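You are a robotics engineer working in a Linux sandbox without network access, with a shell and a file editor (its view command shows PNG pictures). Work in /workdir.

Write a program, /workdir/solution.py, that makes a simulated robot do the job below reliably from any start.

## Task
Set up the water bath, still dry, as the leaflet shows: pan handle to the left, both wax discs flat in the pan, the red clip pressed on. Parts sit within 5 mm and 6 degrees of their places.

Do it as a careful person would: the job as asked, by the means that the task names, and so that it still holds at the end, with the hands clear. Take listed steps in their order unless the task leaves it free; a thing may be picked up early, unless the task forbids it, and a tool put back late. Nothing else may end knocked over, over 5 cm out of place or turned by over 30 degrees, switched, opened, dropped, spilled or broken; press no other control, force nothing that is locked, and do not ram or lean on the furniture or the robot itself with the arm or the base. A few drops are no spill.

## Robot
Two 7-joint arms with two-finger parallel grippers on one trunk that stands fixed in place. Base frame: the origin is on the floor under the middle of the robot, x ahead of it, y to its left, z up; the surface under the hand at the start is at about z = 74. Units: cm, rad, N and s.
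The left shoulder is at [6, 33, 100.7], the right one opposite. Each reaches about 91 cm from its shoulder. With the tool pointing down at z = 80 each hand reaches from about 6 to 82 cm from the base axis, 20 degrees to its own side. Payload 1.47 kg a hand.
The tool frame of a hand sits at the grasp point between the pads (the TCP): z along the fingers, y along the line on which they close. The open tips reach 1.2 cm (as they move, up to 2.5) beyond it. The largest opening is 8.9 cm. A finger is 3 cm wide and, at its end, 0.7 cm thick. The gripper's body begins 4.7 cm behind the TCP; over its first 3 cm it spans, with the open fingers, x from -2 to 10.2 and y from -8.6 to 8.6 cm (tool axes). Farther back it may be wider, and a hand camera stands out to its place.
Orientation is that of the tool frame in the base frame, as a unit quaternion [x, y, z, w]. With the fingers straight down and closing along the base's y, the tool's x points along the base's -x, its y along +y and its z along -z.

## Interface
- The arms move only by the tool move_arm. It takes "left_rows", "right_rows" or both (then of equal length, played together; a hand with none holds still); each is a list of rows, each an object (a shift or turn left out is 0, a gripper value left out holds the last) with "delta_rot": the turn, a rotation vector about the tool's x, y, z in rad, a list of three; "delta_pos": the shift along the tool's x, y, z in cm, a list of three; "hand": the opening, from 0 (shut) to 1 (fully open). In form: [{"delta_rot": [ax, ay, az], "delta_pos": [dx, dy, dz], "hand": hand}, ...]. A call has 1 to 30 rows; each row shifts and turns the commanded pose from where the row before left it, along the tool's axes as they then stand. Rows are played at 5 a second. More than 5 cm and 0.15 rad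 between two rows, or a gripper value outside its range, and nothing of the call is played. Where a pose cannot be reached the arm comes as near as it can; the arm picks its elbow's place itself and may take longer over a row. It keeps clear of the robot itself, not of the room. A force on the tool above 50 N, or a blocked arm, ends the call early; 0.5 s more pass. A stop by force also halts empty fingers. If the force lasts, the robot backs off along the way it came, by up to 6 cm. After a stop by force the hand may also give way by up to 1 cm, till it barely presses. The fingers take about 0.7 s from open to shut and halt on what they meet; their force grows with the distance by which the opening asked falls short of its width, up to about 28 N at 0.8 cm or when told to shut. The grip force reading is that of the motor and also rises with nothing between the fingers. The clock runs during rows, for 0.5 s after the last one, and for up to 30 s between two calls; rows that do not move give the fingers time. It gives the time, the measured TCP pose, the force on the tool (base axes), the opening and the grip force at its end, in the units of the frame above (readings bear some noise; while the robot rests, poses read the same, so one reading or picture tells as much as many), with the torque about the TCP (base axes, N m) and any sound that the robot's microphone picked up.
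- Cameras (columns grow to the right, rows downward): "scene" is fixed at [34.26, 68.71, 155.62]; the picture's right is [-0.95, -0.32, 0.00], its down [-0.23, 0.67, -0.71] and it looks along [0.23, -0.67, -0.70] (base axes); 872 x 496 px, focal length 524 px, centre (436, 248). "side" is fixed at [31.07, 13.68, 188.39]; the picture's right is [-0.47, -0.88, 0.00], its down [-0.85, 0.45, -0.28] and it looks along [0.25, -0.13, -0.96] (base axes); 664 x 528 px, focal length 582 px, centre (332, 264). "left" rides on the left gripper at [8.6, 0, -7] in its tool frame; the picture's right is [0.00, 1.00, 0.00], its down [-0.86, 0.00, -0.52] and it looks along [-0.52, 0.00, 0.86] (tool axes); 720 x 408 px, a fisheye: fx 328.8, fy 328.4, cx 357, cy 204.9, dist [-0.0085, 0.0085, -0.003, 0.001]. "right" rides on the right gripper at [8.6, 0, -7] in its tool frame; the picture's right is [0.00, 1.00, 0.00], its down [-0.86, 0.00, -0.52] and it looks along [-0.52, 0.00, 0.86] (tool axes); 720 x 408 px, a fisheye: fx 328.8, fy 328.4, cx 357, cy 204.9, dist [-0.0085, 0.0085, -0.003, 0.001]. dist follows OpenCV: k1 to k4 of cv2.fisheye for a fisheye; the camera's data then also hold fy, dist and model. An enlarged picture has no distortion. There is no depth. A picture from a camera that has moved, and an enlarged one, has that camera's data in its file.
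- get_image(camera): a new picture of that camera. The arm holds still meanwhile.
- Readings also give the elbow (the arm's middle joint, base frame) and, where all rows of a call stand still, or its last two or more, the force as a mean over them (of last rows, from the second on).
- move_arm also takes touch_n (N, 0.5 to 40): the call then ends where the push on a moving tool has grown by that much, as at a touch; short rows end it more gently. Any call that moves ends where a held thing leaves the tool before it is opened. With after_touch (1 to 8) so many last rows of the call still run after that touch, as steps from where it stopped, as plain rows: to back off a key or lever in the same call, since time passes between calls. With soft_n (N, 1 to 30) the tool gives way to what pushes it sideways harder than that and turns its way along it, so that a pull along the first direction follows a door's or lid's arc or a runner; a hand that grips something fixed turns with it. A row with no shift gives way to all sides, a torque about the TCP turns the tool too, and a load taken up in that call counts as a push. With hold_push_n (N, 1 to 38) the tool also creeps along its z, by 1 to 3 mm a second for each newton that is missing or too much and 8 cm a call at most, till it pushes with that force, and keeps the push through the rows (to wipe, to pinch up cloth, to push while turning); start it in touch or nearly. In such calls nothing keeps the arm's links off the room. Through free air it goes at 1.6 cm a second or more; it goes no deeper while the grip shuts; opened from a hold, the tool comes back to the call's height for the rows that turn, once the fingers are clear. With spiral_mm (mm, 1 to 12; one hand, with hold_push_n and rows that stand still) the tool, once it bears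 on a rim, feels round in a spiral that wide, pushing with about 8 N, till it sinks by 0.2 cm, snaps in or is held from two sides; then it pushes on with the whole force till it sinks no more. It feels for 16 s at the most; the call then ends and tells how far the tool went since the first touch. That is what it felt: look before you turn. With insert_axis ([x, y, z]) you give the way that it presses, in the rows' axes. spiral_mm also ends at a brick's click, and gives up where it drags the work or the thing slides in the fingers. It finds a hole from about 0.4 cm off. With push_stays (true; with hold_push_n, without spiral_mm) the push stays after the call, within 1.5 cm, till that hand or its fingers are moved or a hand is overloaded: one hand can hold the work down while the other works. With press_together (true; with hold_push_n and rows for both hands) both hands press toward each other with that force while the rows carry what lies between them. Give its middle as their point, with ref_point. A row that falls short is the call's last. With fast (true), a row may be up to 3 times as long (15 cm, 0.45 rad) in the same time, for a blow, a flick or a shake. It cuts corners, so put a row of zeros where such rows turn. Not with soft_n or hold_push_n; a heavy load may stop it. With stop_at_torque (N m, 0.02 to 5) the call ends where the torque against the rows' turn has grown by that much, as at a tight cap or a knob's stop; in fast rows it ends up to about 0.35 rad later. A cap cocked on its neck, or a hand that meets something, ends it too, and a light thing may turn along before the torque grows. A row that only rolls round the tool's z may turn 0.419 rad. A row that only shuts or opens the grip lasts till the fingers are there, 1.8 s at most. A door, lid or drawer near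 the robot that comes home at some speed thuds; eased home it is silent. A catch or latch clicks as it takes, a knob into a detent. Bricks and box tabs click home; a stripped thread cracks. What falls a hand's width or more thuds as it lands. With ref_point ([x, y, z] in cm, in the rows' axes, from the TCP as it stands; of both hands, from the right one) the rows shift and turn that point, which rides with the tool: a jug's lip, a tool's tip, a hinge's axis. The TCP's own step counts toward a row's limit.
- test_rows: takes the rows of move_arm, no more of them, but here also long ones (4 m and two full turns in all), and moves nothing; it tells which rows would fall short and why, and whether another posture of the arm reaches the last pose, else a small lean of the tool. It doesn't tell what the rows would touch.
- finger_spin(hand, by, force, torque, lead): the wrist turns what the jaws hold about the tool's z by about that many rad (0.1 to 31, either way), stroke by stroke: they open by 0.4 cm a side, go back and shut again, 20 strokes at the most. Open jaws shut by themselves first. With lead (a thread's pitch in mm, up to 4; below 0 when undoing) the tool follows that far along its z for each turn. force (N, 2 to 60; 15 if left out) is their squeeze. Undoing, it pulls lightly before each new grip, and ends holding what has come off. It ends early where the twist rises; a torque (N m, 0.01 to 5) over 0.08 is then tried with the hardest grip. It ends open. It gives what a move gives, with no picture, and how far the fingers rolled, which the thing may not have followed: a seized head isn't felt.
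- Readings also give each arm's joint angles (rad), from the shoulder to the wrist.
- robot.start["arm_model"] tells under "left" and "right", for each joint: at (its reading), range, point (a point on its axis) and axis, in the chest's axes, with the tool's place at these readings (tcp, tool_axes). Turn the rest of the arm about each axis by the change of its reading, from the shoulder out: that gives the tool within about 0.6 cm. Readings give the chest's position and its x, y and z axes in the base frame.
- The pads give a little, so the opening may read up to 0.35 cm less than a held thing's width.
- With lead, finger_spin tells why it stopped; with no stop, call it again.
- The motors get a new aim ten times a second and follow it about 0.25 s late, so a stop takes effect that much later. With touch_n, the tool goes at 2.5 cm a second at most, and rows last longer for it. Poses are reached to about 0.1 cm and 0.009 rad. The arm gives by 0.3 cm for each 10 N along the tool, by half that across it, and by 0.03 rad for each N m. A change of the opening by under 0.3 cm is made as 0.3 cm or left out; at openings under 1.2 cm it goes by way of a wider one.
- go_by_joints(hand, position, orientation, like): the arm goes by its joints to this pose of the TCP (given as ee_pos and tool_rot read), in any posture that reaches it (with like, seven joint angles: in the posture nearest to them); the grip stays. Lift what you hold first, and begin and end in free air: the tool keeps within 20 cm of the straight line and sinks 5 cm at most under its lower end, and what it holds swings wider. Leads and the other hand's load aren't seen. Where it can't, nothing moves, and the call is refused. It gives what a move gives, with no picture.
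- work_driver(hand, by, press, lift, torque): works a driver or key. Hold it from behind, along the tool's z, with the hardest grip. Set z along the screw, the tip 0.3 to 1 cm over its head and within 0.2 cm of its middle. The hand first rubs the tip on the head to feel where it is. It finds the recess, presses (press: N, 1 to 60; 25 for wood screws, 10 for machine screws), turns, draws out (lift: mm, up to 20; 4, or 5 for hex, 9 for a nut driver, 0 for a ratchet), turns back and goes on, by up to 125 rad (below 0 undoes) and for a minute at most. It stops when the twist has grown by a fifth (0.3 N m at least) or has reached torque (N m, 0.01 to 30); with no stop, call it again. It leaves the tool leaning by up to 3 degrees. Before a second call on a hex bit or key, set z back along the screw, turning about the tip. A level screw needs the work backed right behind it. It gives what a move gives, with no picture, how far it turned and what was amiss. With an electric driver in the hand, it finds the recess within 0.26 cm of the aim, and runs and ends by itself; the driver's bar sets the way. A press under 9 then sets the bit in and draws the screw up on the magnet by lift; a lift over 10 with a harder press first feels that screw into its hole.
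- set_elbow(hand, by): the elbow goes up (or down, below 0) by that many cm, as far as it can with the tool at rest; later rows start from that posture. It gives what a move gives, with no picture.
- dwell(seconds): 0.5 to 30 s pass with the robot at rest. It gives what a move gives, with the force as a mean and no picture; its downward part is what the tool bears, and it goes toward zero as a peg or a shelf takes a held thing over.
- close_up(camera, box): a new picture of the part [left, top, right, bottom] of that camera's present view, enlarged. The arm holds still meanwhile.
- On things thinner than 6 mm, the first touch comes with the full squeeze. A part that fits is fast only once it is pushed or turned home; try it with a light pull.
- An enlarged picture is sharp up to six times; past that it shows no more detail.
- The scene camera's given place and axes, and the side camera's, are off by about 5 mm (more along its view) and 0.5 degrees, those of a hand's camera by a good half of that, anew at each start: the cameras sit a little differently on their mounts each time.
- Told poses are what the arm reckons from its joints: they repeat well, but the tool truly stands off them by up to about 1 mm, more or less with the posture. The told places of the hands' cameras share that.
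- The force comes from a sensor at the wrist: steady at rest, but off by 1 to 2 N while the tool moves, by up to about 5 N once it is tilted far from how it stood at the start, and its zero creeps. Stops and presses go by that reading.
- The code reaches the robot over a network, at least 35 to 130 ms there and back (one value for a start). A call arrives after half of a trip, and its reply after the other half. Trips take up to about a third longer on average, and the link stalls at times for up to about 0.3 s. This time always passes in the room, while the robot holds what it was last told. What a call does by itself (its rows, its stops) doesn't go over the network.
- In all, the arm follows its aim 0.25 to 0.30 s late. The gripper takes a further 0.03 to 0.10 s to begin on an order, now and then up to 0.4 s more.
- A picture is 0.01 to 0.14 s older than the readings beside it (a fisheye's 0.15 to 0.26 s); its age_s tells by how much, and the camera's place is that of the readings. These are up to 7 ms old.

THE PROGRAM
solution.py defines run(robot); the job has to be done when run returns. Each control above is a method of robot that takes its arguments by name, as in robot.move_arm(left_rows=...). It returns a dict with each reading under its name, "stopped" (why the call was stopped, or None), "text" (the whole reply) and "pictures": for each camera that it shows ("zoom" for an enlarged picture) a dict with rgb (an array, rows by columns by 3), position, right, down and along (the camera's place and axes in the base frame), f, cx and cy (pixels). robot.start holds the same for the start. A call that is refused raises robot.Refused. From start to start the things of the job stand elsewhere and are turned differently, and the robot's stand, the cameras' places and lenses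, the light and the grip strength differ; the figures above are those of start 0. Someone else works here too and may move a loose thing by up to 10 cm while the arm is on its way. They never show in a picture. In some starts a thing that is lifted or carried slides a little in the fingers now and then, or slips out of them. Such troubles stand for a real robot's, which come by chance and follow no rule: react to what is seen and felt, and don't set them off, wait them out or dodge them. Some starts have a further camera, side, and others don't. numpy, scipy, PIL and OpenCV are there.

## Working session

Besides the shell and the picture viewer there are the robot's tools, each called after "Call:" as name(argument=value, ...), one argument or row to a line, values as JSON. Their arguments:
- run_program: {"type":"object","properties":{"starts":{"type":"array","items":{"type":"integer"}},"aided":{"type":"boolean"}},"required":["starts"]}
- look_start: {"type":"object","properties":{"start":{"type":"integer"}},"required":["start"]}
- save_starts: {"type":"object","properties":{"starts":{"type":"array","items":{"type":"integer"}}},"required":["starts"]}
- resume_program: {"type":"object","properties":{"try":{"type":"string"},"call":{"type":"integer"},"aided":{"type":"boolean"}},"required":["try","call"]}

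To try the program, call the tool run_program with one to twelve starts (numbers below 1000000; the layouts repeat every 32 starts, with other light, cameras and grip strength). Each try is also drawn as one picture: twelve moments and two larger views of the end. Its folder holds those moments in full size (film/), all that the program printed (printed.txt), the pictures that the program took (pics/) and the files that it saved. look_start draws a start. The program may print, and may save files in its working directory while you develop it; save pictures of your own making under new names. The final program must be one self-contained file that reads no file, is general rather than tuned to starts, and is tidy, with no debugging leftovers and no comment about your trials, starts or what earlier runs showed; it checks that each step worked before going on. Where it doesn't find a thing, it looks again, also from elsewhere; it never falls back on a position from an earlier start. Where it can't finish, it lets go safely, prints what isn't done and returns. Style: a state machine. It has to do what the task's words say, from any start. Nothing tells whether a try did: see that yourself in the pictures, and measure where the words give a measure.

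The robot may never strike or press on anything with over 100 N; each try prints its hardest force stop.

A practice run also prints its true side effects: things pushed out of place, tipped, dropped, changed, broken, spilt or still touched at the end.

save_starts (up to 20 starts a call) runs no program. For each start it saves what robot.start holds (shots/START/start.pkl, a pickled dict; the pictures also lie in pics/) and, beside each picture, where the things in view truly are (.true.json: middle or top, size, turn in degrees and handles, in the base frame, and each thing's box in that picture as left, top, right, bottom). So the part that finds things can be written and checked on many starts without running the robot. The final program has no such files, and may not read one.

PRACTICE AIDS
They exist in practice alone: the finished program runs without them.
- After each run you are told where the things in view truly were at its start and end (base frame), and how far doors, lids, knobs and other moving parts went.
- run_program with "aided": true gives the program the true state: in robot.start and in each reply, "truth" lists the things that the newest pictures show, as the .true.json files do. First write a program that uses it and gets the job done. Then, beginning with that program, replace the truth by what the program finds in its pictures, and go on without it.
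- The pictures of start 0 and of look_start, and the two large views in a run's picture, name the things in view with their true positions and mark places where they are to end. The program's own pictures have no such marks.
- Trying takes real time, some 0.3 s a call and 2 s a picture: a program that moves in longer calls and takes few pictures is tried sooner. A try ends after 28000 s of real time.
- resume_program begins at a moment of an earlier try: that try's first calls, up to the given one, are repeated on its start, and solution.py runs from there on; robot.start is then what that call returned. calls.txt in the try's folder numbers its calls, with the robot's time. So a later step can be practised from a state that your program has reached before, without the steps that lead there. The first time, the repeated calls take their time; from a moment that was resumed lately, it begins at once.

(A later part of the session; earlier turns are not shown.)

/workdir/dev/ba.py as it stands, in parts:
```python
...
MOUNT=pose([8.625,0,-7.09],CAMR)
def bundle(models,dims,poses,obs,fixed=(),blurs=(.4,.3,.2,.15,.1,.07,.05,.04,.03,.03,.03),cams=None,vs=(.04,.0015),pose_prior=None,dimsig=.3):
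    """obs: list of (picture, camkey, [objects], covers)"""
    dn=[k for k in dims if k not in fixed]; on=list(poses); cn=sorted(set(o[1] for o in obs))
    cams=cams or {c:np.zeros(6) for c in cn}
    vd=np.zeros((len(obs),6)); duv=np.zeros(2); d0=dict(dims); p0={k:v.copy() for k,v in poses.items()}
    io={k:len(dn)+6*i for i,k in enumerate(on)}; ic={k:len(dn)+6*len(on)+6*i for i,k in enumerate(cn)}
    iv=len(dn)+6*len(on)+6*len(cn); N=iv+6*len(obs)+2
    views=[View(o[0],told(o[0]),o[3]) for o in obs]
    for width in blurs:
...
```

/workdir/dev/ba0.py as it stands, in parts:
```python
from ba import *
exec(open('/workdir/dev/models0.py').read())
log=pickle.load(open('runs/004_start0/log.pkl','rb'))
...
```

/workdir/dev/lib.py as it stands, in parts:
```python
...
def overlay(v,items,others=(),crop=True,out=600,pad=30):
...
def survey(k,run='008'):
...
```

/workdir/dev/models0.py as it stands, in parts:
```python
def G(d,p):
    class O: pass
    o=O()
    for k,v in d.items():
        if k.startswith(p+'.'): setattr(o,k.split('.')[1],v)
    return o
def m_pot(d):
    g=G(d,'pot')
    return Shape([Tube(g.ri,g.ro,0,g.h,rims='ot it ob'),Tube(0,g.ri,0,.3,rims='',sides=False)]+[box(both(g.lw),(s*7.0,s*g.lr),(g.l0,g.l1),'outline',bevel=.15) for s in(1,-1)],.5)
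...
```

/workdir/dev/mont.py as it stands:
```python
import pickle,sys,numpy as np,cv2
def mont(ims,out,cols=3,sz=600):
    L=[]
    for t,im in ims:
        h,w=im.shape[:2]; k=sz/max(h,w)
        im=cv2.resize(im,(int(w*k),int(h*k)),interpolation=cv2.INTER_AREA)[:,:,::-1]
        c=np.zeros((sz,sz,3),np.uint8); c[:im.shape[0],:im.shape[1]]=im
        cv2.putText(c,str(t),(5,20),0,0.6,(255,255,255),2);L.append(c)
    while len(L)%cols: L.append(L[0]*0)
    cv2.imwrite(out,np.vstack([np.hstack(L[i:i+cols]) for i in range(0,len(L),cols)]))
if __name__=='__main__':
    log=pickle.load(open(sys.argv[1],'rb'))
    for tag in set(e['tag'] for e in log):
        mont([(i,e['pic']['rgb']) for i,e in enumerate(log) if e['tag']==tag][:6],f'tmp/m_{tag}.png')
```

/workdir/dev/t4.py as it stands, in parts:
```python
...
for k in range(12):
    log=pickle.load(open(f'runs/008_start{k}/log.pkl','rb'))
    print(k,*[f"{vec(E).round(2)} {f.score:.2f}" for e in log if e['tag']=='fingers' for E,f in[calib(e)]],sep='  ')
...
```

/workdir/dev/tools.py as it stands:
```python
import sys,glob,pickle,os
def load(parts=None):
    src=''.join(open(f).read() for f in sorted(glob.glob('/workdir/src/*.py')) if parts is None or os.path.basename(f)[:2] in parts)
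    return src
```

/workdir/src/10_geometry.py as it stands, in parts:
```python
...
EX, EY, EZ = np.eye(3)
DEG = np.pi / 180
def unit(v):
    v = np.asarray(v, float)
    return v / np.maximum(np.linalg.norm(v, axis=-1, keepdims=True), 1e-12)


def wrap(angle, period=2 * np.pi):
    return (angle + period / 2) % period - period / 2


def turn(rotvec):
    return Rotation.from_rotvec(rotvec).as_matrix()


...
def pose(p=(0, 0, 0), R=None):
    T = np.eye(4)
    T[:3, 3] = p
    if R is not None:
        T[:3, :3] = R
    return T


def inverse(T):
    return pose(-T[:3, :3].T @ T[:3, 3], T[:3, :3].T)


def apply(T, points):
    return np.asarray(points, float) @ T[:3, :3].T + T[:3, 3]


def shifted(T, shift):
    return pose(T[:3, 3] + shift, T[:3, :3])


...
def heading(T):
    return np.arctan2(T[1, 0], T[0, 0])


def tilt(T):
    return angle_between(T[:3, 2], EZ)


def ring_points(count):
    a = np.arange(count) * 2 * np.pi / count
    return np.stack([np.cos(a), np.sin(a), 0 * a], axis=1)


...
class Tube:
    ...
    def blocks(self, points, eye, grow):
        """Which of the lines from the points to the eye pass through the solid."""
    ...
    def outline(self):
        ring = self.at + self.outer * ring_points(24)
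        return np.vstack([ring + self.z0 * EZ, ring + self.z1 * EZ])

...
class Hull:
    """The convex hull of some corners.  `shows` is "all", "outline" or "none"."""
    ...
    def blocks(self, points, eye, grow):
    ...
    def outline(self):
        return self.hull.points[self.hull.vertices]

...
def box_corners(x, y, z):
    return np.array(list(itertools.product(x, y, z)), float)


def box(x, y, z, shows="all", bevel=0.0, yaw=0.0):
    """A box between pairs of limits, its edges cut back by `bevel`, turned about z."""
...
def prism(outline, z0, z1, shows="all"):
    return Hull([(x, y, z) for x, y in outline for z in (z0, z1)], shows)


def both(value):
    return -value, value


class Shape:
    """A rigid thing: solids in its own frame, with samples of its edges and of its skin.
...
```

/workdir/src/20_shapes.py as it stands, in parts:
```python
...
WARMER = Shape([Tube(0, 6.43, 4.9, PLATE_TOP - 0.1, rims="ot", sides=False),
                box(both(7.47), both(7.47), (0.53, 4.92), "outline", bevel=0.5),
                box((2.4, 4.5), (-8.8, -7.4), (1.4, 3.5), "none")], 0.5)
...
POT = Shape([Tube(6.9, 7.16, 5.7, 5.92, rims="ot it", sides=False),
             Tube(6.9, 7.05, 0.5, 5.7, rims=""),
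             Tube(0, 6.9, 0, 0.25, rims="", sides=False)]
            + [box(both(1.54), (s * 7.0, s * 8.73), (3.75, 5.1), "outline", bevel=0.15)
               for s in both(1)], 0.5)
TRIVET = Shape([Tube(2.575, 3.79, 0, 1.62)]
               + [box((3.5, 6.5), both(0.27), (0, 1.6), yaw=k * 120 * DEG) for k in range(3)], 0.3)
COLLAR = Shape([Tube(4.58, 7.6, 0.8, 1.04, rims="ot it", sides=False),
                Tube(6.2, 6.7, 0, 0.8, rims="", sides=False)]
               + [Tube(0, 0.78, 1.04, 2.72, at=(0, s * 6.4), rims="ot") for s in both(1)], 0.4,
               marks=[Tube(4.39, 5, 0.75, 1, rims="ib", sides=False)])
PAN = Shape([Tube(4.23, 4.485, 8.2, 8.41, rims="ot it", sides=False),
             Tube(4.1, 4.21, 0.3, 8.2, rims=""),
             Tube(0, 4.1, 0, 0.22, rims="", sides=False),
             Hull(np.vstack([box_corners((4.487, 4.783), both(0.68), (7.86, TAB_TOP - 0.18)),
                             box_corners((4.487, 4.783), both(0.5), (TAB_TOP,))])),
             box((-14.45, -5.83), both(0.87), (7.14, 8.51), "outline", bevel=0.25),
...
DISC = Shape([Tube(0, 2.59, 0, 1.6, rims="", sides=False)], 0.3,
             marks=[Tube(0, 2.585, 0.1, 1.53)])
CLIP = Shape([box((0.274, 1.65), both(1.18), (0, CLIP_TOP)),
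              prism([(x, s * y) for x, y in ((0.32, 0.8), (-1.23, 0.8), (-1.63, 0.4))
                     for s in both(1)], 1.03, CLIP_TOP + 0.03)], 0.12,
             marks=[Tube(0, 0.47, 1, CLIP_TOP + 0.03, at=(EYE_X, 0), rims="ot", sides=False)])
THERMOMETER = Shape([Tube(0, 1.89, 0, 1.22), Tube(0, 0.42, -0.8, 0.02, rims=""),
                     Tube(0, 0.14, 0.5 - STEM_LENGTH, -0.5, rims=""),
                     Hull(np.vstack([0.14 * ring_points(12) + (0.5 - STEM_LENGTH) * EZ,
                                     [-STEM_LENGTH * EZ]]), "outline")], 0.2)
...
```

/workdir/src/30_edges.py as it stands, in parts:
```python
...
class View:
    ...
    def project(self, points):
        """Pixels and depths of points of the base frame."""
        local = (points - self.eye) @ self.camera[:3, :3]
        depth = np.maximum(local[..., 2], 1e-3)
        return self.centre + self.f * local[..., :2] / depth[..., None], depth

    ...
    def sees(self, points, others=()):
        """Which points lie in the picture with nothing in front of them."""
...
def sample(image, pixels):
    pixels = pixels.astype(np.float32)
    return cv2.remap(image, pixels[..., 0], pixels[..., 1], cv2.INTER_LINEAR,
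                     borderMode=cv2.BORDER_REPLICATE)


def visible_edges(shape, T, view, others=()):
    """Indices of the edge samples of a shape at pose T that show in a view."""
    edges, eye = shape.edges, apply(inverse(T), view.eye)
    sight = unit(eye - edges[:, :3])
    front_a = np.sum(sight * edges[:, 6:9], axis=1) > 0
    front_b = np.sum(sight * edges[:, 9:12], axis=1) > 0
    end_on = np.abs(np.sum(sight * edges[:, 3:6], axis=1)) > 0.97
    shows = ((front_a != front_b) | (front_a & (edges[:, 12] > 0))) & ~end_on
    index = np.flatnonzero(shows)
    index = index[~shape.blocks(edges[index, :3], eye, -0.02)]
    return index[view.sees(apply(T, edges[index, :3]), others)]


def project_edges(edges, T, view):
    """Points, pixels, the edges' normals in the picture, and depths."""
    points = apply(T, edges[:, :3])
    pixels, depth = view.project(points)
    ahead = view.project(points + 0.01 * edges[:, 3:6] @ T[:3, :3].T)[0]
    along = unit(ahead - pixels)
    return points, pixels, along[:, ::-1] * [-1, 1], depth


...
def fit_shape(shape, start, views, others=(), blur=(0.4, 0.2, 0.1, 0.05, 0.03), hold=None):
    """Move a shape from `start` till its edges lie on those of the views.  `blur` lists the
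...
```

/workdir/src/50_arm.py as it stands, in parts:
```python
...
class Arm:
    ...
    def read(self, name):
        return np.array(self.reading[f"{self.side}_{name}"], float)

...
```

View /workdir/tmp/a.png

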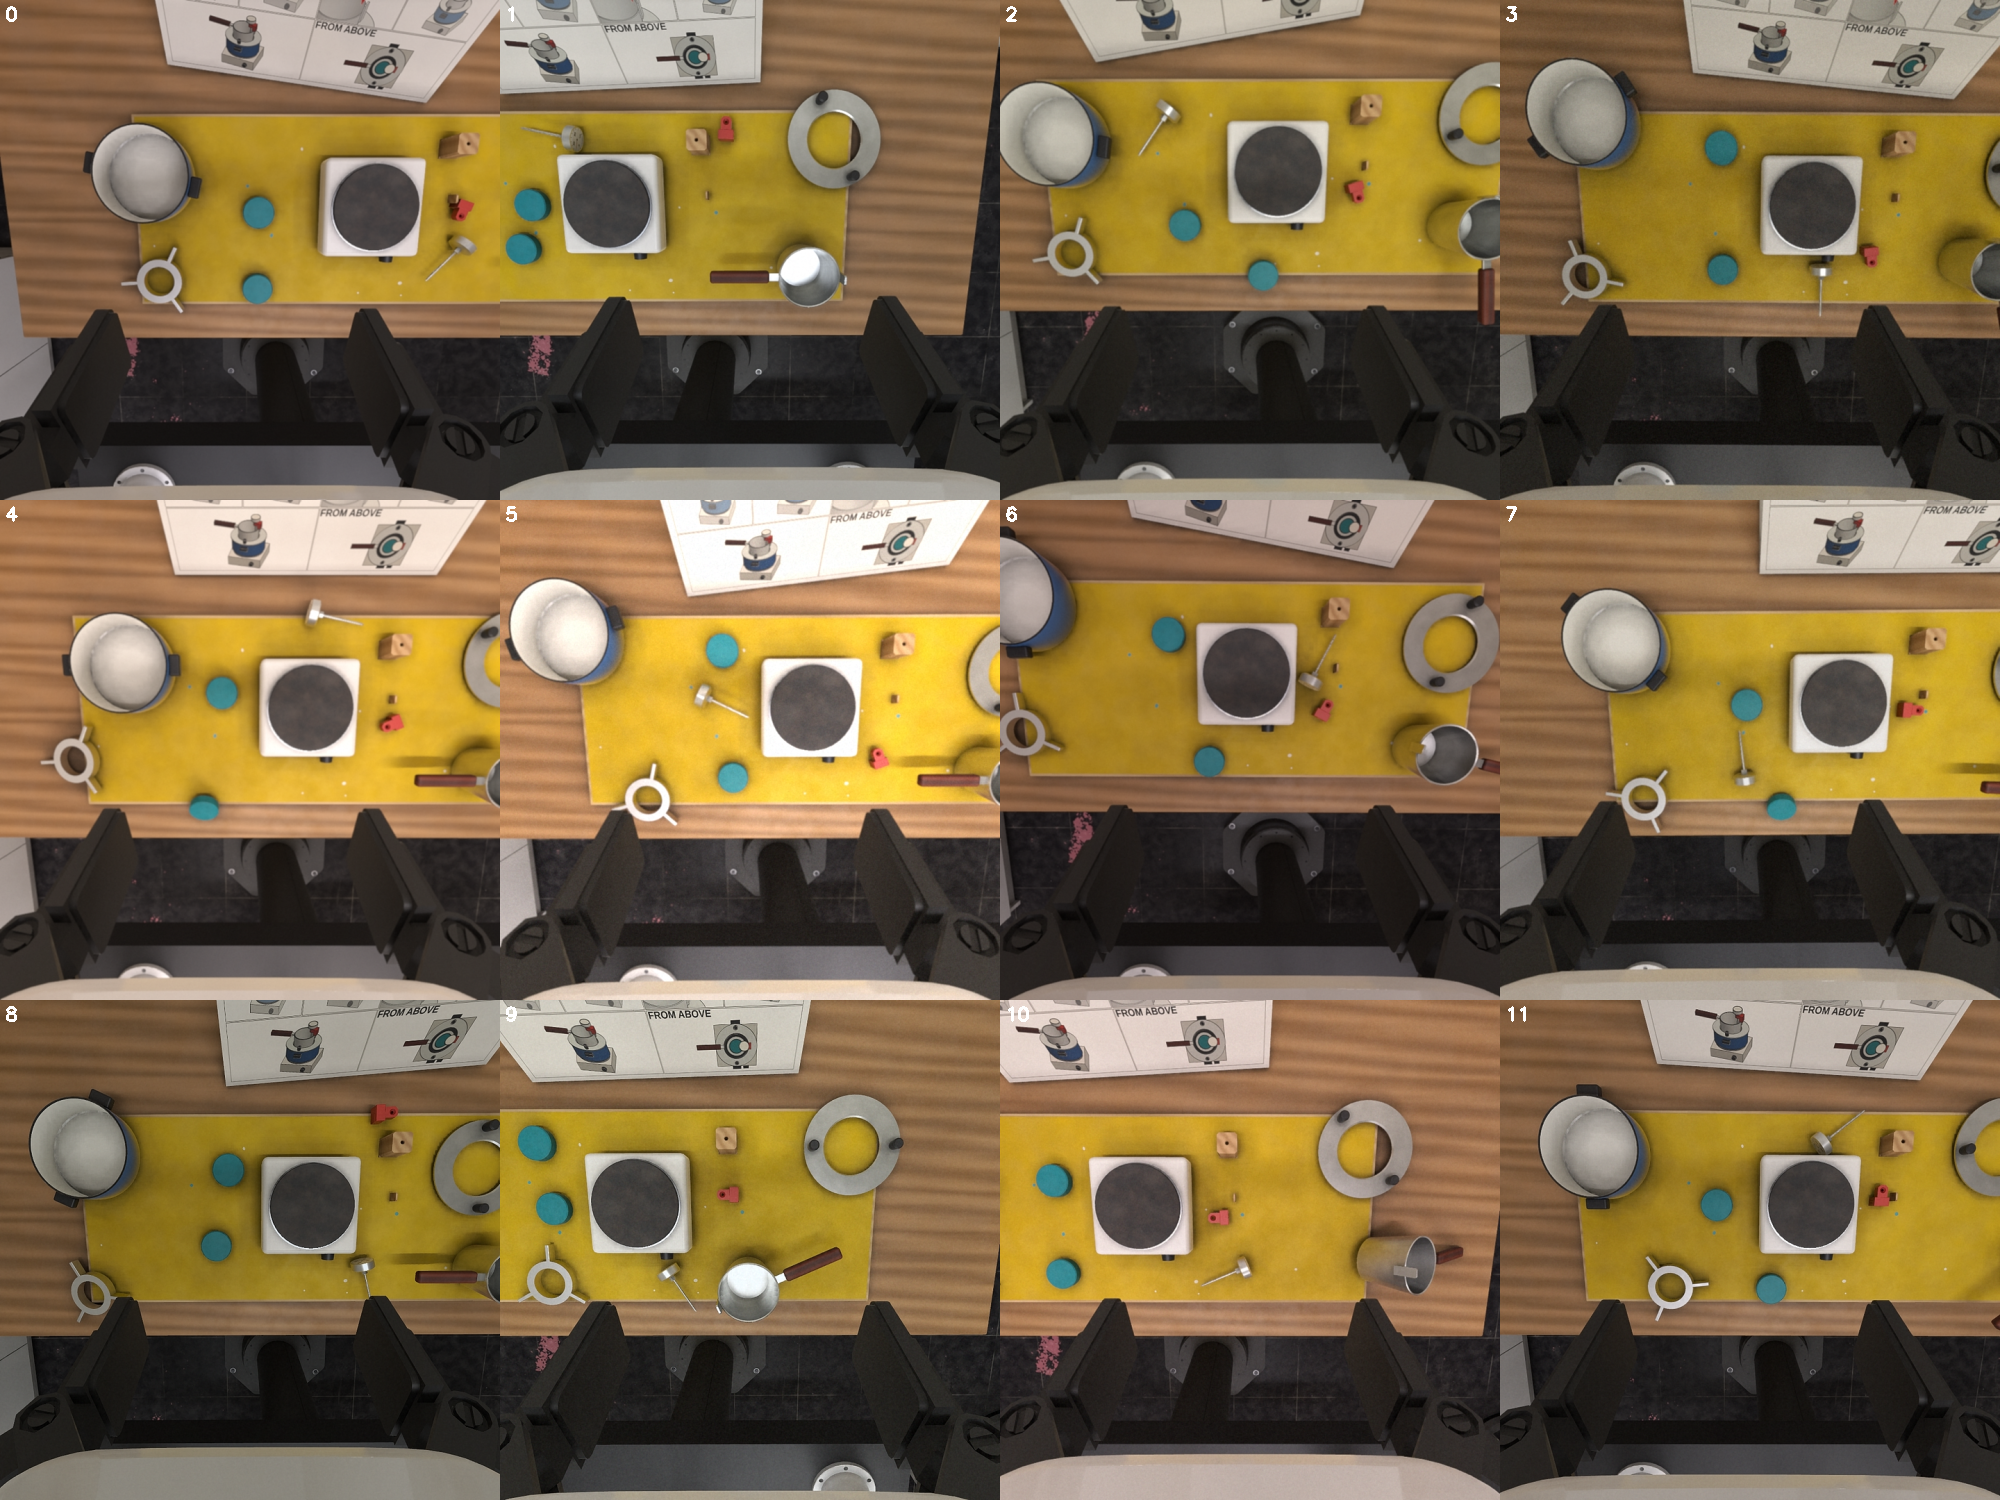

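```bash
cd /workdir; python3 - <<'E'
s=open('src/30_edges.py').read()
a=s.index('def visible_edges'); b=s.index('def project_edges')
s=s[:a]+'''def facing_edges(shape, eye):
    """Indices of the edge samples of a shape that show from a point of its own frame."""
    edges = shape.edges
    sight = unit(eye - edges[:, :3])
    front_a = np.sum(sight * edges[:, 6:9], axis=1) > 0
    front_b = np.sum(sight * edges[:, 9:12], axis=1) > 0
    end_on = np.abs(np.sum(sight * edges[:, 3:6], axis=1)) > 0.97
    index = np.flatnonzero(((front_a != front_b) | (front_a & (edges[:, 12] > 0))) & ~end_on)
    return index[~shape.blocks(edges[index, :3], eye, -0.02)]


def visible_edges(shape, T, view, others=()):
    """Indices of the edge samples of a shape at pose T that show in a view."""
    index = facing_edges(shape, apply(inverse(T), view.eye))
    return index[view.sees(apply(T, shape.edges[index, :3]), others)]


'''+s[b:]
open('src/30_edges.py','w').write(s)
E
cat > src/40_search.py <<'E'

# ---------------------------------------------------------------------------------------------
# Searching for things
# ---------------------------------------------------------------------------------------------

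DIRECTIONS = 6
TEAL, RED, MAROON, GREY = DIRECTIONS + np.arange(4)


def ramp(value, zero, one):
    return np.clip((value - zero) / (one - zero), 0, 1)


def colour_shares(image):
    """How teal, red, maroon and grey each pixel is."""
    r, g, b = np.moveaxis(image + 2, -1, 0)
    palest = np.minimum(np.minimum(r, g), b) / np.maximum(np.maximum(r, g), b)
    return [ramp(np.minimum(g, b) / r, 1.2, 1.55), ramp(g / r, 0.62, 0.52),
            ramp(g / r, 0.82, 0.72) * ramp(b / g, 0.7, 0.8), ramp(palest, 0.6, 0.78)]


def edge_shares(image):
    """How strong an edge each pixel has, for each direction."""
    dx, dy = (cv2.Sobel(image, cv2.CV_32F, *order) / (4 * (image + 25)) for order in ((1, 0), (0, 1)))
    plain, skew = np.sum(dx * dx - dy * dy, axis=2), np.sum(2 * dx * dy, axis=2)
    power, normal = np.hypot(plain, skew), np.arctan2(skew, plain) / 2
    strength = power / (power + 0.2 ** 2)
    off = [np.abs(wrap(normal - k * np.pi / DIRECTIONS, np.pi)) for k in range(DIRECTIONS)]
    return [cv2.dilate(strength * ramp(angle, 32 * DEG, 17 * DEG), np.ones((3, 3))) for angle in off]


class Evidence:
    """Edges and colours that several views agree on, as maps of level slices through a box."""

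    CELL, SLICE = 0.25, 0.4

    def __init__(self, views, low, high):
        self.low, self.size = np.array(low), (np.subtract(high, low)[:2] / self.CELL).astype(int)
        self.sheets = [self._sheet(view, np.array(high)) for view in views]
        self.slices = {}

    def _scale(self, eye, z):
        return (eye[2] - self.low[2]) / max(eye[2] - z, 0.4 * (eye[2] - self.low[2]))

    def _sheet(self, view, high):
        """A view's maps on the floor of the box; higher slices are these, scaled about the eye."""
        foot, corners = view.eye[:2], np.array([self.low[:2], high[:2]])
        corners = np.vstack([corners, foot + (corners - foot) * self._scale(view.eye, high[2])])
        first = np.maximum(corners.min(axis=0), foot - 60)
        size = ((np.minimum(corners.max(axis=0), foot + 60) - first).clip(1) + 1).astype(int)

        def floor(per_cm):
            x, y = np.meshgrid(*[first[k] + (np.arange(size[k] * per_cm) + 0.5) / per_cm for k in (0, 1)])
            return np.stack([x, y, np.full_like(x, self.low[2])], axis=-1)

        image = sample(view.smooth, view.project(floor(8))[0])
        seen = view.sees(floor(1).reshape(-1, 3)).reshape(size[::-1]).astype(np.float32)
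        maps = edge_shares(image) + colour_shares(image) + [np.ones(image.shape[:2])]
        cells = tuple((size / self.CELL).astype(int))
        seen = cv2.resize(cv2.erode(seen, np.ones((2, 2))), cells)
        return view.eye, first, [seen * cv2.resize(m.astype(np.float32), cells, interpolation=cv2.INTER_AREA)
                                 for m in maps]

    def slice(self, index):
        if index not in self.slices:
            total = 0
            for eye, first, maps in self.sheets:
                scale = self._scale(eye, self.low[2] + index * self.SLICE)
                origin = (eye[:2] + (self.low[:2] - eye[:2]) * scale - first) / self.CELL - 0.5
                warp = np.column_stack([scale * np.eye(2), origin])
                total = total + np.array([cv2.warpAffine(
                    m, warp, tuple(self.size), flags=cv2.INTER_LINEAR | cv2.WARP_INVERSE_MAP) for m in maps])
            self.slices[index] = total[:-1] / (total[-1] + 0.15)
        return self.slices[index]

    def _cells(self, points):
        return np.rint(points / [self.CELL, self.CELL, self.SLICE]).astype(int)

    def sweep(self, template, z):
        """A template's score at each cell of the level z."""
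        points, channels, weights = template
        score, (w, h) = np.zeros(self.size[::-1], np.float32), self.size
        for (x, y, level), channel, weight in zip(self._cells(points + (z - self.low[2]) * EZ), channels, weights):
            part = score[max(-y, 0):h - max(y, 0), max(-x, 0):w - max(x, 0)]
            part += float(weight) * self.slice(level)[channel, max(y, 0):h + min(y, 0), max(x, 0):w + min(x, 0)]
        return score

    def score(self, template, place):
        points, channels, weights = template
        return sum(weight * self.slice(level)[channel, y, x]
                   for (x, y, level), channel, weight in zip(self._cells(points + place - self.low), channels, weights)
                   if 0 <= x < self.size[0] and 0 <= y < self.size[1])

    def place(self, row, column, z):
        return np.array([self.low[0] + column * self.CELL, self.low[1] + row * self.CELL, z])


@dataclass(eq=False)
class Looks:
    """How to search for a thing.  Its `core` is swept in each of the `stances`; where that is
    only its round part, the `spins` about its axis are tried at the best places.  `paint` lists
    (colour, points that lie behind it)."""
    shape: Shape
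    stances: list
    paint: list
    core: Shape = None
    spins: tuple = (0.0,)
    spun_paint: tuple = ()
    odd_stances: tuple = ()

    def template(self, R, whole):
        """Points about the thing's origin as it shows from above, with their maps and weights."""
        shape = self.shape if whole or self.core is None else self.core
        edges = shape.edges[facing_edges(shape, shape.centre + 500 * R[2])]
        edges = edges[np.unique(np.linspace(0, len(edges) - 1, 200 if whole else 64).astype(int))]
        along = edges[:, 3:6] @ R.T
        channels = np.rint(np.arctan2(along[:, 0], -along[:, 1]) * DIRECTIONS / np.pi) % DIRECTIONS
        points, weights = [edges[:, :3]], np.full(len(edges), 0.65 / len(edges))
        paint = list(self.paint) + list(self.spun_paint) * whole
        for colour, spots in paint:
            points.append(spots)
            channels = np.append(channels, [colour] * len(spots))
            weights = np.append(weights, [0.35 / len(paint) / len(spots)] * len(spots))
        return np.vstack(points) @ R.T, channels.astype(int), weights

    def painted(self, T, views, others):
        """The share of the thing's colour that the views bear out."""
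        shares = []
        for view, (colour, spots) in itertools.product(views, self.paint + list(self.spun_paint)):
            spots = apply(T, spots)
            spots = spots[view.sees(spots, others)]
            if len(spots):
                seen = sample(view.smooth, view.project(spots)[0][None])
                shares.append(colour_shares(seen)[colour - DIRECTIONS].mean())
        return np.mean(shares) if shares else 1.0


def candidates(looks, evidence, grounds, stances, count):
    """Rough poses, best first, of a thing whose lowest point lies at one of the `grounds`."""
    best = np.zeros(evidence.size[::-1], np.float32)
    which, tried = np.zeros(best.shape, int), []
    core = looks.core or looks.shape
    for R in stances:
        template = looks.template(R, False)
        for ground in grounds:
            z = ground - (core.outline @ R[2]).min()
            score = evidence.sweep(template, z)
            which[score > best] = len(tried)
            np.maximum(best, score, out=best)
            tried.append((R, z))
    for _ in range(count):
        row, column = np.unravel_index(best.argmax(), best.shape)
        R, z = tried[which[row, column]]
        place = evidence.place(row, column, z)
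        spun = [R @ turn(spin * EZ) for spin in looks.spins]
        yield pose(place, max(spun, key=lambda S: evidence.score(looks.template(S, True), place)))
        cv2.circle(best, (int(column), int(row)), int(0.5 * core.radius / evidence.CELL), 0, -1)


def yaws(count, period=2 * np.pi):
    return np.arange(count) * period / count


def leaning(degrees, count):
    """Stances of a round thing whose axis leans by so many degrees, in `count` directions."""
    return [turn(yaw * EZ) @ turn(d * DEG * EY) for d in degrees for yaw in yaws(count if d % 180 else 1)]


def spots_along(a, b, count):
    return np.linspace(a, b, count)


def spots_round(radius, z):
    return radius * ring_points(8) + z * EZ


def round_part(shape, solids):
    return Shape(shape.solids[:solids], shape.spacing)


CLIP_FALLS = [turn(a * DEG * axis) for a, axis in ((90, EX), (-90, EX), (180, EX), (90, EY), (-28, EY))]

WARMER_LOOKS = Looks(WARMER, [np.eye(3)], [(GREY, spots_round(4, 5.6))], round_part(WARMER, 1),
                     yaws(30, np.pi / 2) - 0.75 * np.pi)
POT_LOOKS = Looks(POT, leaning((0, 7), 8), [(GREY, spots_round(4.5, 5.5))], round_part(POT, 3),
                  yaws(30, np.pi), odd_stances=leaning((16, 28), 12))
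TRIVET_LOOKS = Looks(TRIVET, leaning((0, 12), 8), [(GREY, spots_round(3.2, 1.2))], round_part(TRIVET, 1),
                     yaws(30, 2 * np.pi / 3), odd_stances=leaning((25, 40, 55), 12))
COLLAR_LOOKS = Looks(COLLAR, leaning((0, 7), 8), [(GREY, spots_round(5.3, 1))], round_part(COLLAR, 2),
                     yaws(36, np.pi), odd_stances=leaning((15, 25, 35), 12))
PAN_LOOKS = Looks(PAN, leaning((0, 10), 8), [(GREY, spots_round(2.5, 7.5))], round_part(PAN, 3), yaws(72),
                  [(MAROON, spots_along((-13.5, 0, 7.9), (-6.5, 0, 7.9), 8))],
                  leaning((22, 34, 46, 58, 72, 88), 24))
DISC_LOOKS = Looks(DISC, leaning((0, 27), 8), [(TEAL, spots_round(1.9, 0.9))],
                   odd_stances=leaning((55, 88), 16))
CLIP_LOOKS = Looks(CLIP, [turn(yaw * EZ) for yaw in yaws(24)],
                   [(RED, np.array([(0.9, -0.8, 1.6), (0.9, 0.8, 1.6), (0.9, 0, 0.6), (1.3, 0, 1.8),
                                    (0, -0.4, 1.7), (0, 0.4, 1.7), (-1.4, 0, 1.7)]))],
                   odd_stances=[turn(yaw * EZ) @ R for R in CLIP_FALLS for yaw in yaws(24)])
THERMOMETER_LOOKS = Looks(THERMOMETER, leaning((90,), 90),
                          [(GREY, spots_along((0, 0, -6.8), (0, 0, -0.5), 8)), (GREY, spots_round(1, 0.6))],
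                          odd_stances=leaning((180,), 1) + leaning((66, 77), 72))

E
cat > dev/t6.py <<'E'
from lib import *
L=[('enamel pot',POT_LOOKS),('trivet',TRIVET_LOOKS),('steam collar',COLLAR_LOOKS),('melting pan',PAN_LOOKS),('wax disc',DISC_LOOKS),('thermometer clip',CLIP_LOOKS),('dial thermometer',THERMOMETER_LOOKS)]
for k in map(int,sys.argv[1:]):
    V,_,tr=survey(k); t0=time.time()
    ev=Evidence(V,(36,-62,72),(92,62,88)); t1=time.time()
    def err(n,lk,T):
        o=apply(T,lk.shape.outline); c=(lk.shape.outline.min(0)+lk.shape.outline.max(0))/2
        return min(np.linalg.norm(apply(T,c)-t['centre']) for t in tr[n])
    out=[]
    def tryit(n,lk,gr,st,cnt,others):
        F=[]
        for T in candidates(lk,ev,gr,st,cnt):
            f=fit_shape(lk.shape,T,V,others,blur=(.35,.25,.15,.1)); F.append(f)
            out.append(f"{'' if len(F)>1 else n.split()[-1][:5]} {f.score:.2f}/{lk.painted(f.pose,V,others):.1f}"+(f"[{err(n,lk,f.pose):.1f},{tilt(f.pose)/DEG:.0f}]" if err(n,lk,f.pose)<2 else ''))
        return max(F,key=lambda f:f.score)
    W=tryit('wax warmer',WARMER_LOOKS,np.arange(77,83.1,.8),WARMER_LOOKS.stances,2,[]).pose; z=W[2,3]; oth=[(WARMER,W)]
    for n,lk in L:
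        f=tryit(n,lk,(z,z-1.3),lk.stances+(lk.odd_stances if k==10 and 'pan' in n else []),3 if 'disc' in n else 2,oth); oth.append((lk.shape,f.pose))
    print(k,W[:3,3].round(2),round(heading(W)/DEG,1),f'{t1-t0:.1f}s {time.time()-t1:.1f}s',' '.join(out))
E
python3 dev/t6.py 0 1 2 3 4 5 6 7 8 9 10 11
```

```text
0 [62.94 -7.04 75.28] -90.1 0.5s 3.4s warme 0.82/1.0[0.2,1]  0.33/1.0 pot 0.80/1.0[0.1,1]  0.26/1.0 trive 0.68/1.0[0.1,1]  0.27/1.0 colla 0.80/1.0[0.1,0]  0.22/1.0 pan 0.70/1.0[0.1,3]  0.20/0.7 disc 0.87/1.0[0.0,2]  0.83/1.0[0.1,2]  0.87/1.0[0.0,2] clip 0.68/1.0[0.1,1]  0.40/0.9[1.0,8] therm 0.77/0.8[0.1,90]  0.38/1.0
1 [62.97  7.89 75.36] -90.0 0.5s 3.5s warme 0.88/1.0[0.3,1]  0.33/1.0 pot 0.84/1.0[0.3,0]  0.30/1.0 trive 0.74/1.0[0.2,2]  0.24/1.0 colla 0.78/1.0[0.1,7]  0.23/1.0 pan 0.66/1.0[0.2,2]  0.17/0.6 disc 0.85/1.0[0.2,3]  0.84/1.0[0.2,3]  0.84/1.0[0.2,2] clip 0.70/1.0[0.1,2]  0.40/0.8[1.2,11] therm 0.83/0.9[0.2,91]  0.43/1.0
2 [67.95  8.01 75.33] -89.9 0.5s 3.4s warme 0.84/1.0[0.2,1]  0.33/1.0 pot 0.81/1.0[0.1,0]  0.28/1.0 trive 0.79/1.0  0.28/0.9 colla 0.78/1.0[0.1,0]  0.20/1.0 pan 0.62/1.0[0.1,2]  0.20/0.7 disc 0.83/1.0[0.1,3]  0.80/1.0[0.1,1]  0.84/1.0[0.2,3] clip 0.69/1.0[0.1,2]  0.42/1.0[0.9,30] therm 0.78/0.7[0.1,89]  0.39/1.0
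3 [62.92  2.99 75.51] -90.2 0.6s 4.2s warme 0.83/1.0[0.4,0]  0.30/1.0 pot 0.80/1.0[0.3,1]  0.42/1.0 trive 0.75/1.0  0.27/1.0 colla 0.84/1.0[0.2,0]  0.21/1.0 pan 0.64/1.0[0.1,2]  0.22/0.5 disc 0.79/1.0[0.3,5]  0.78/1.0[0.2,2]  0.80/1.0[0.3,5] clip 0.63/1.0[0.2,8]  0.44/0.9[0.8,15] therm 0.79/0.9[0.2,91]  0.65/0.8
4 [63.1   3.04 75.41] -89.9 0.5s 3.5s warme 0.71/1.0[0.3,1]  0.28/1.0 pot 0.77/1.0[0.1,1]  0.32/1.0 trive 0.77/1.0  0.24/1.0 colla 0.74/1.0[0.2,2]  0.16/1.0 pan 0.61/1.0[0.1,3]  0.22/0.7 disc 0.71/1.0[0.1,6]  0.68/1.0[0.2,27]  0.71/1.0[0.1,7] clip 0.62/1.0[0.3,1]  0.39/0.9[1.4,23] therm 0.61/0.8[0.2,91]  0.43/1.0
5 [63.    2.93 75.33] -90.0 0.5s 3.4s warme 0.86/1.0[0.2,1]  0.32/1.0 pot 0.77/1.0[0.2,1]  0.24/1.0 trive 0.66/1.0  0.23/1.0 colla 0.81/1.0[0.1,0]  0.17/1.0 pan 0.71/1.0[0.1,3]  0.23/0.4 disc 0.90/1.0[0.1,4]  0.84/1.0[0.1,1]  0.83/1.0[0.1,1] clip 0.72/1.0[0.0,0]  0.42/0.9[0.9,27] therm 0.39/1.0  0.74/0.8[0.1,91]
6 [67.82 13.15 75.35] -90.0 0.5s 3.5s warme 0.83/1.0[0.3,2]  0.31/1.0 pot 0.80/1.0[0.1,0]  0.41/1.0 trive 0.74/1.0  0.23/1.0 colla 0.76/1.0[0.2,0]  0.15/1.0 pan 0.66/1.0[0.1,2]  0.18/0.7 disc 0.82/1.0[0.2,3]  0.83/1.0[0.2,2]  0.82/1.0[0.2,3] clip 0.68/1.0[0.2,2]  0.38/0.8[1.0,18] therm 0.76/0.8[0.2,91]  0.37/1.0
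7 [63.08 -2.01 75.37] -90.3 0.5s 4.1s warme 0.78/1.0[0.3,0]  0.27/1.0 pot 0.71/1.0[0.0,1]  0.27/1.0 trive 0.71/1.0  0.27/1.0 colla 0.80/1.0[0.1,1]  0.21/1.0 pan 0.67/1.0[0.1,1]  0.21/0.6 disc 0.78/1.0[0.2,4]  0.68/1.0[0.2,26]  0.77/1.0[0.2,4] clip 0.69/1.0[0.0,1]  0.39/0.9 therm 0.70/0.8[0.3,91]  0.36/1.0
8 [62.96  3.04 75.32] -90.0 0.5s 4.6s warme 0.87/1.0[0.2,0]  0.37/1.0 pot 0.87/1.0[0.1,1]  0.33/1.0 trive 0.87/1.0  0.26/1.0 colla 0.82/1.0[0.1,1]  0.24/1.0 pan 0.72/1.0[0.1,3]  0.26/0.5 disc 0.90/1.0[0.0,2]  0.83/1.0[0.1,3]  0.83/1.0[0.1,3] clip 0.79/1.0[0.1,1]  0.42/1.0[0.4,18] therm 0.44/1.0  0.42/1.0
9 [62.94  3.08 75.51] -90.1 0.6s 3.9s warme 0.78/1.0[0.4,0]  0.30/1.0 pot 0.81/1.0[0.1,1]  0.36/1.0 trive 0.69/1.0[0.1,0]  0.23/1.0 colla 0.79/1.0[0.2,0]  0.25/1.0 pan 0.70/1.0[0.2,3]  0.24/0.6 disc 0.84/1.0[0.1,3]  0.79/1.0[0.2,5]  0.68/1.0[0.6,16] clip 0.74/1.0[0.3,2]  0.39/0.9[1.6,7] therm 0.38/1.0  0.39/1.0
10 [63.02  2.95 75.36] -90.1 0.5s 6.9s warme 0.90/1.0[0.3,1]  0.34/1.0 pot 0.82/1.0[0.2,0]  0.33/1.0 trive 0.75/1.0[0.1,2]  0.25/1.0 colla 0.80/1.0[0.1,0]  0.16/1.0 pan 0.70/1.0[0.1,33]  0.42/0.8 disc 0.91/1.0[0.1,2]  0.86/1.0[0.1,2]  0.86/1.0[0.1,2] clip 0.76/1.0[0.0,2]  0.47/0.8[1.8,28] therm 0.42/1.0  0.38/1.0
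11 [62.99  2.98 75.31] -89.9 0.5s 3.8s warme 0.84/1.0[0.2,0]  0.28/1.0 pot 0.84/1.0[0.2,1]  0.34/1.0 trive 0.73/1.0  0.29/1.0 colla 0.77/1.0[0.1,1]  0.27/1.0 pan 0.71/1.0[0.1,2]  0.25/0.4 disc 0.86/1.0[0.0,3]  0.88/1.0[0.1,4]  0.88/1.0[0.1,4] clip 0.75/1.0[0.0,2]  0.45/0.9[1.4,2] therm 0.81/0.9[0.1,91]  0.39/1.0
```

```bash
cd /workdir; python3 - <<'E'
s=open('src/40_search.py').read()
s=s.replace("TEAL, RED, MAROON, GREY = DIRECTIONS + np.arange(4)","TEAL, RED, MAROON, GREY, NOT_GREY = DIRECTIONS + np.arange(5)")
s=s.replace('''    """How teal, red, maroon and grey each pixel is."""''','''    """How much each pixel is of each colour."""''')
s=s.replace('''    palest = np.minimum(np.minimum(r, g), b) / np.maximum(np.maximum(r, g), b)
''','''    grey = ramp(np.minimum(np.minimum(r, g), b) / np.maximum(np.maximum(r, g), b), 0.6, 0.78)
''').replace("ramp(palest, 0.6, 0.78)]","grey, 1 - grey]")
s=s.replace('''                          [(GREY, spots_along((0, 0, -6.8), (0, 0, -0.5), 8)), (GREY, spots_round(1, 0.6))],''','''                          [(GREY, spots_along((0, 0, -6.8), (0, 0, -0.5), 8)), (GREY, spots_round(1, 0.6))]
                          + [(NOT_GREY, spots_along((0, y, -7), (0, y, -2), 5)) for y in both(0.8)],''')
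open('src/40_search.py','w').write(s)
E
sed -i "s/3 if 'disc' in n else 2/4 if 'dial' in n else 1/" dev/t6.py; python3 dev/t6.py 3 5 6 8 9 10 11 | sed 's/.*therm/therm/'
cat > dev/t7.py <<'E'
from lib import *
src=open('/workdir/dev/ba.py').read(); exec(src[src.index('def bundle'):])
exec(open('/workdir/dev/models0.py').read().split('def m_pot')[0])
def m_block(d):
    g=G(d,'block'); return Shape([prism([(s*a,t*b) for a,b in((g.w,g.w-g.c),(g.w-g.c,g.w)) for s in(1,-1) for t in(1,-1)],0,g.h)],.2)
def m_peg(d):
    g=G(d,'peg'); return Shape([Hull(np.vstack([box_corners(both(g.t),both(g.w),(0,g.h-.18)),box_corners(both(g.t),both(g.w-.18),(g.h,))]))],.1)
def m_leaf(d):
    g=G(d,'leaf'); return Shape([Hull(np.array([(x,y,z) for x in both(g.w) for y,z in((0,0),(g.d,g.h),(g.d+.2,g.h-.2),(.3,0))]),'outline')],1.)
obs=[];cams={}
for k in(1,3,4,5,10):
    log=pickle.load(open(f'runs/008_start{k}/log.pkl','rb')); V,L,tr=survey(k); w=np.array(tr['wax warmer'][0]['centre'])+[.6,0,0]; w[2]=0
    for v in V:
        C=shifted(v.camera,-w+[63,-7,0]); obs.append((dict(rgb=v.rgb,f=v.f,cx=v.centre[0]+.5,cy=v.centre[1]+.5,position=C[:3,3],right=C[:3,0],down=C[:3,1],along=C[:3,2]),'c',['block','peg'],[]))
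dims={'block.w':1.5,'block.c':.3,'block.h':4.5,'peg.t':.15,'peg.w':.7,'peg.h':2.0}
Z=turn(-90*DEG*EZ)
poses=dict(block=pose([72,-20.5,75.3],Z),peg=pose([64.5,-20.6,75.3],Z))
views,shapes,cams,vd=bundle(dict(block=m_block,peg=m_peg),dims,poses,obs,blurs=(.4,.3,.2,.15,.1,.07,.05,.05),vs=(.03,.0005),pose_prior=dict(block=[.5,.5,.01,.001,.001,.001],peg=[.5,.5,.01,.001,.001,.001]),cams=None)
ims=[(i,overlay(views[i],[(shapes[k],poses[k]) for k in poses])) for i in(5,7,18)]
V,L,tr=survey(0); obs=[(dict(rgb=v.rgb,f=v.f,cx=v.centre[0]+.5,cy=v.centre[1]+.5,position=v.eye,right=v.camera[:3,0],down=v.camera[:3,1],along=v.camera[:3,2]),'c',['leaf'],[]) for v in L+V]
Z=turn(-98*DEG*EZ); poses=dict(leaf=pose([92.2,2.8,74.1],Z)@pose([0,-9.65,0])); dims={'leaf.w':21,'leaf.d':18.5,'leaf.h':26.4}
views,shapes,cams,vd=bundle(dict(leaf=m_leaf),dims,poses,obs,blurs=(.6,.4,.3,.2,.15,.1,.07),vs=(.01,.0002),dimsig=2)
ims+=[(i,overlay(views[i],[(shapes[k],poses[k]) for k in poses])) for i in(0,1,3)]
mont(ims,'tmp/a.png',sz=500)
E
python3 dev/t7.py
```

```text
therm 0.79/1.0[0.2,91]  0.65/0.8  0.60/0.7  0.58/0.7
therm 0.74/0.9[0.1,91]  0.66/0.7  0.54/0.7  0.55/0.8
therm 0.76/0.9[0.2,91]  0.48/0.8  0.57/0.6  0.59/0.6
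therm 0.82/0.9[0.1,91]  0.77/0.7  0.68/0.7  0.73/0.6
therm 0.74/0.9[0.3,92]  0.65/0.6  0.47/0.6  0.39/0.7
therm 0.76/0.8[0.2,91]  0.56/0.7  0.61/0.7  0.53/0.7
therm 0.81/0.9[0.1,91]  0.41/0.7  0.45/1.0  0.31/0.8
block.w=1.499(0.006) block.c=0.319(0.021) block.h=4.657(0.031) peg.t=0.055(0.009) peg.w=0.690(0.009) peg.h=1.899(0.036)
block [ 72.294 -20.264  75.305] -90.0 0.02 score 0.76
peg [ 64.318 -21.228  75.295] -90.0 0.01 score 0.76
c [-0.154  0.018 -0.062] [-0.156 -0.161  0.045] sd [0.23  0.231 0.057] [0.143 0.071 0.035]
duv [0. 0.] view rms [0.028 0.035 0.009] [0.026 0.022 0.02 ]
leaf.w=21.159(0.027) leaf.d=16.429(0.151) leaf.h=26.938(0.138)
leaf [83.42   3.974 74.094] -98.05 0.01 score 0.67
c [ 0.055 -0.031 -0.232] [0.423 0.12  0.306] sd [0.186 0.17  0.07 ] [0.18  0.098 0.064]
duv [-0.  0.] view rms [0.001 0.003 0.001] [0.004 0.002 0.001]
```

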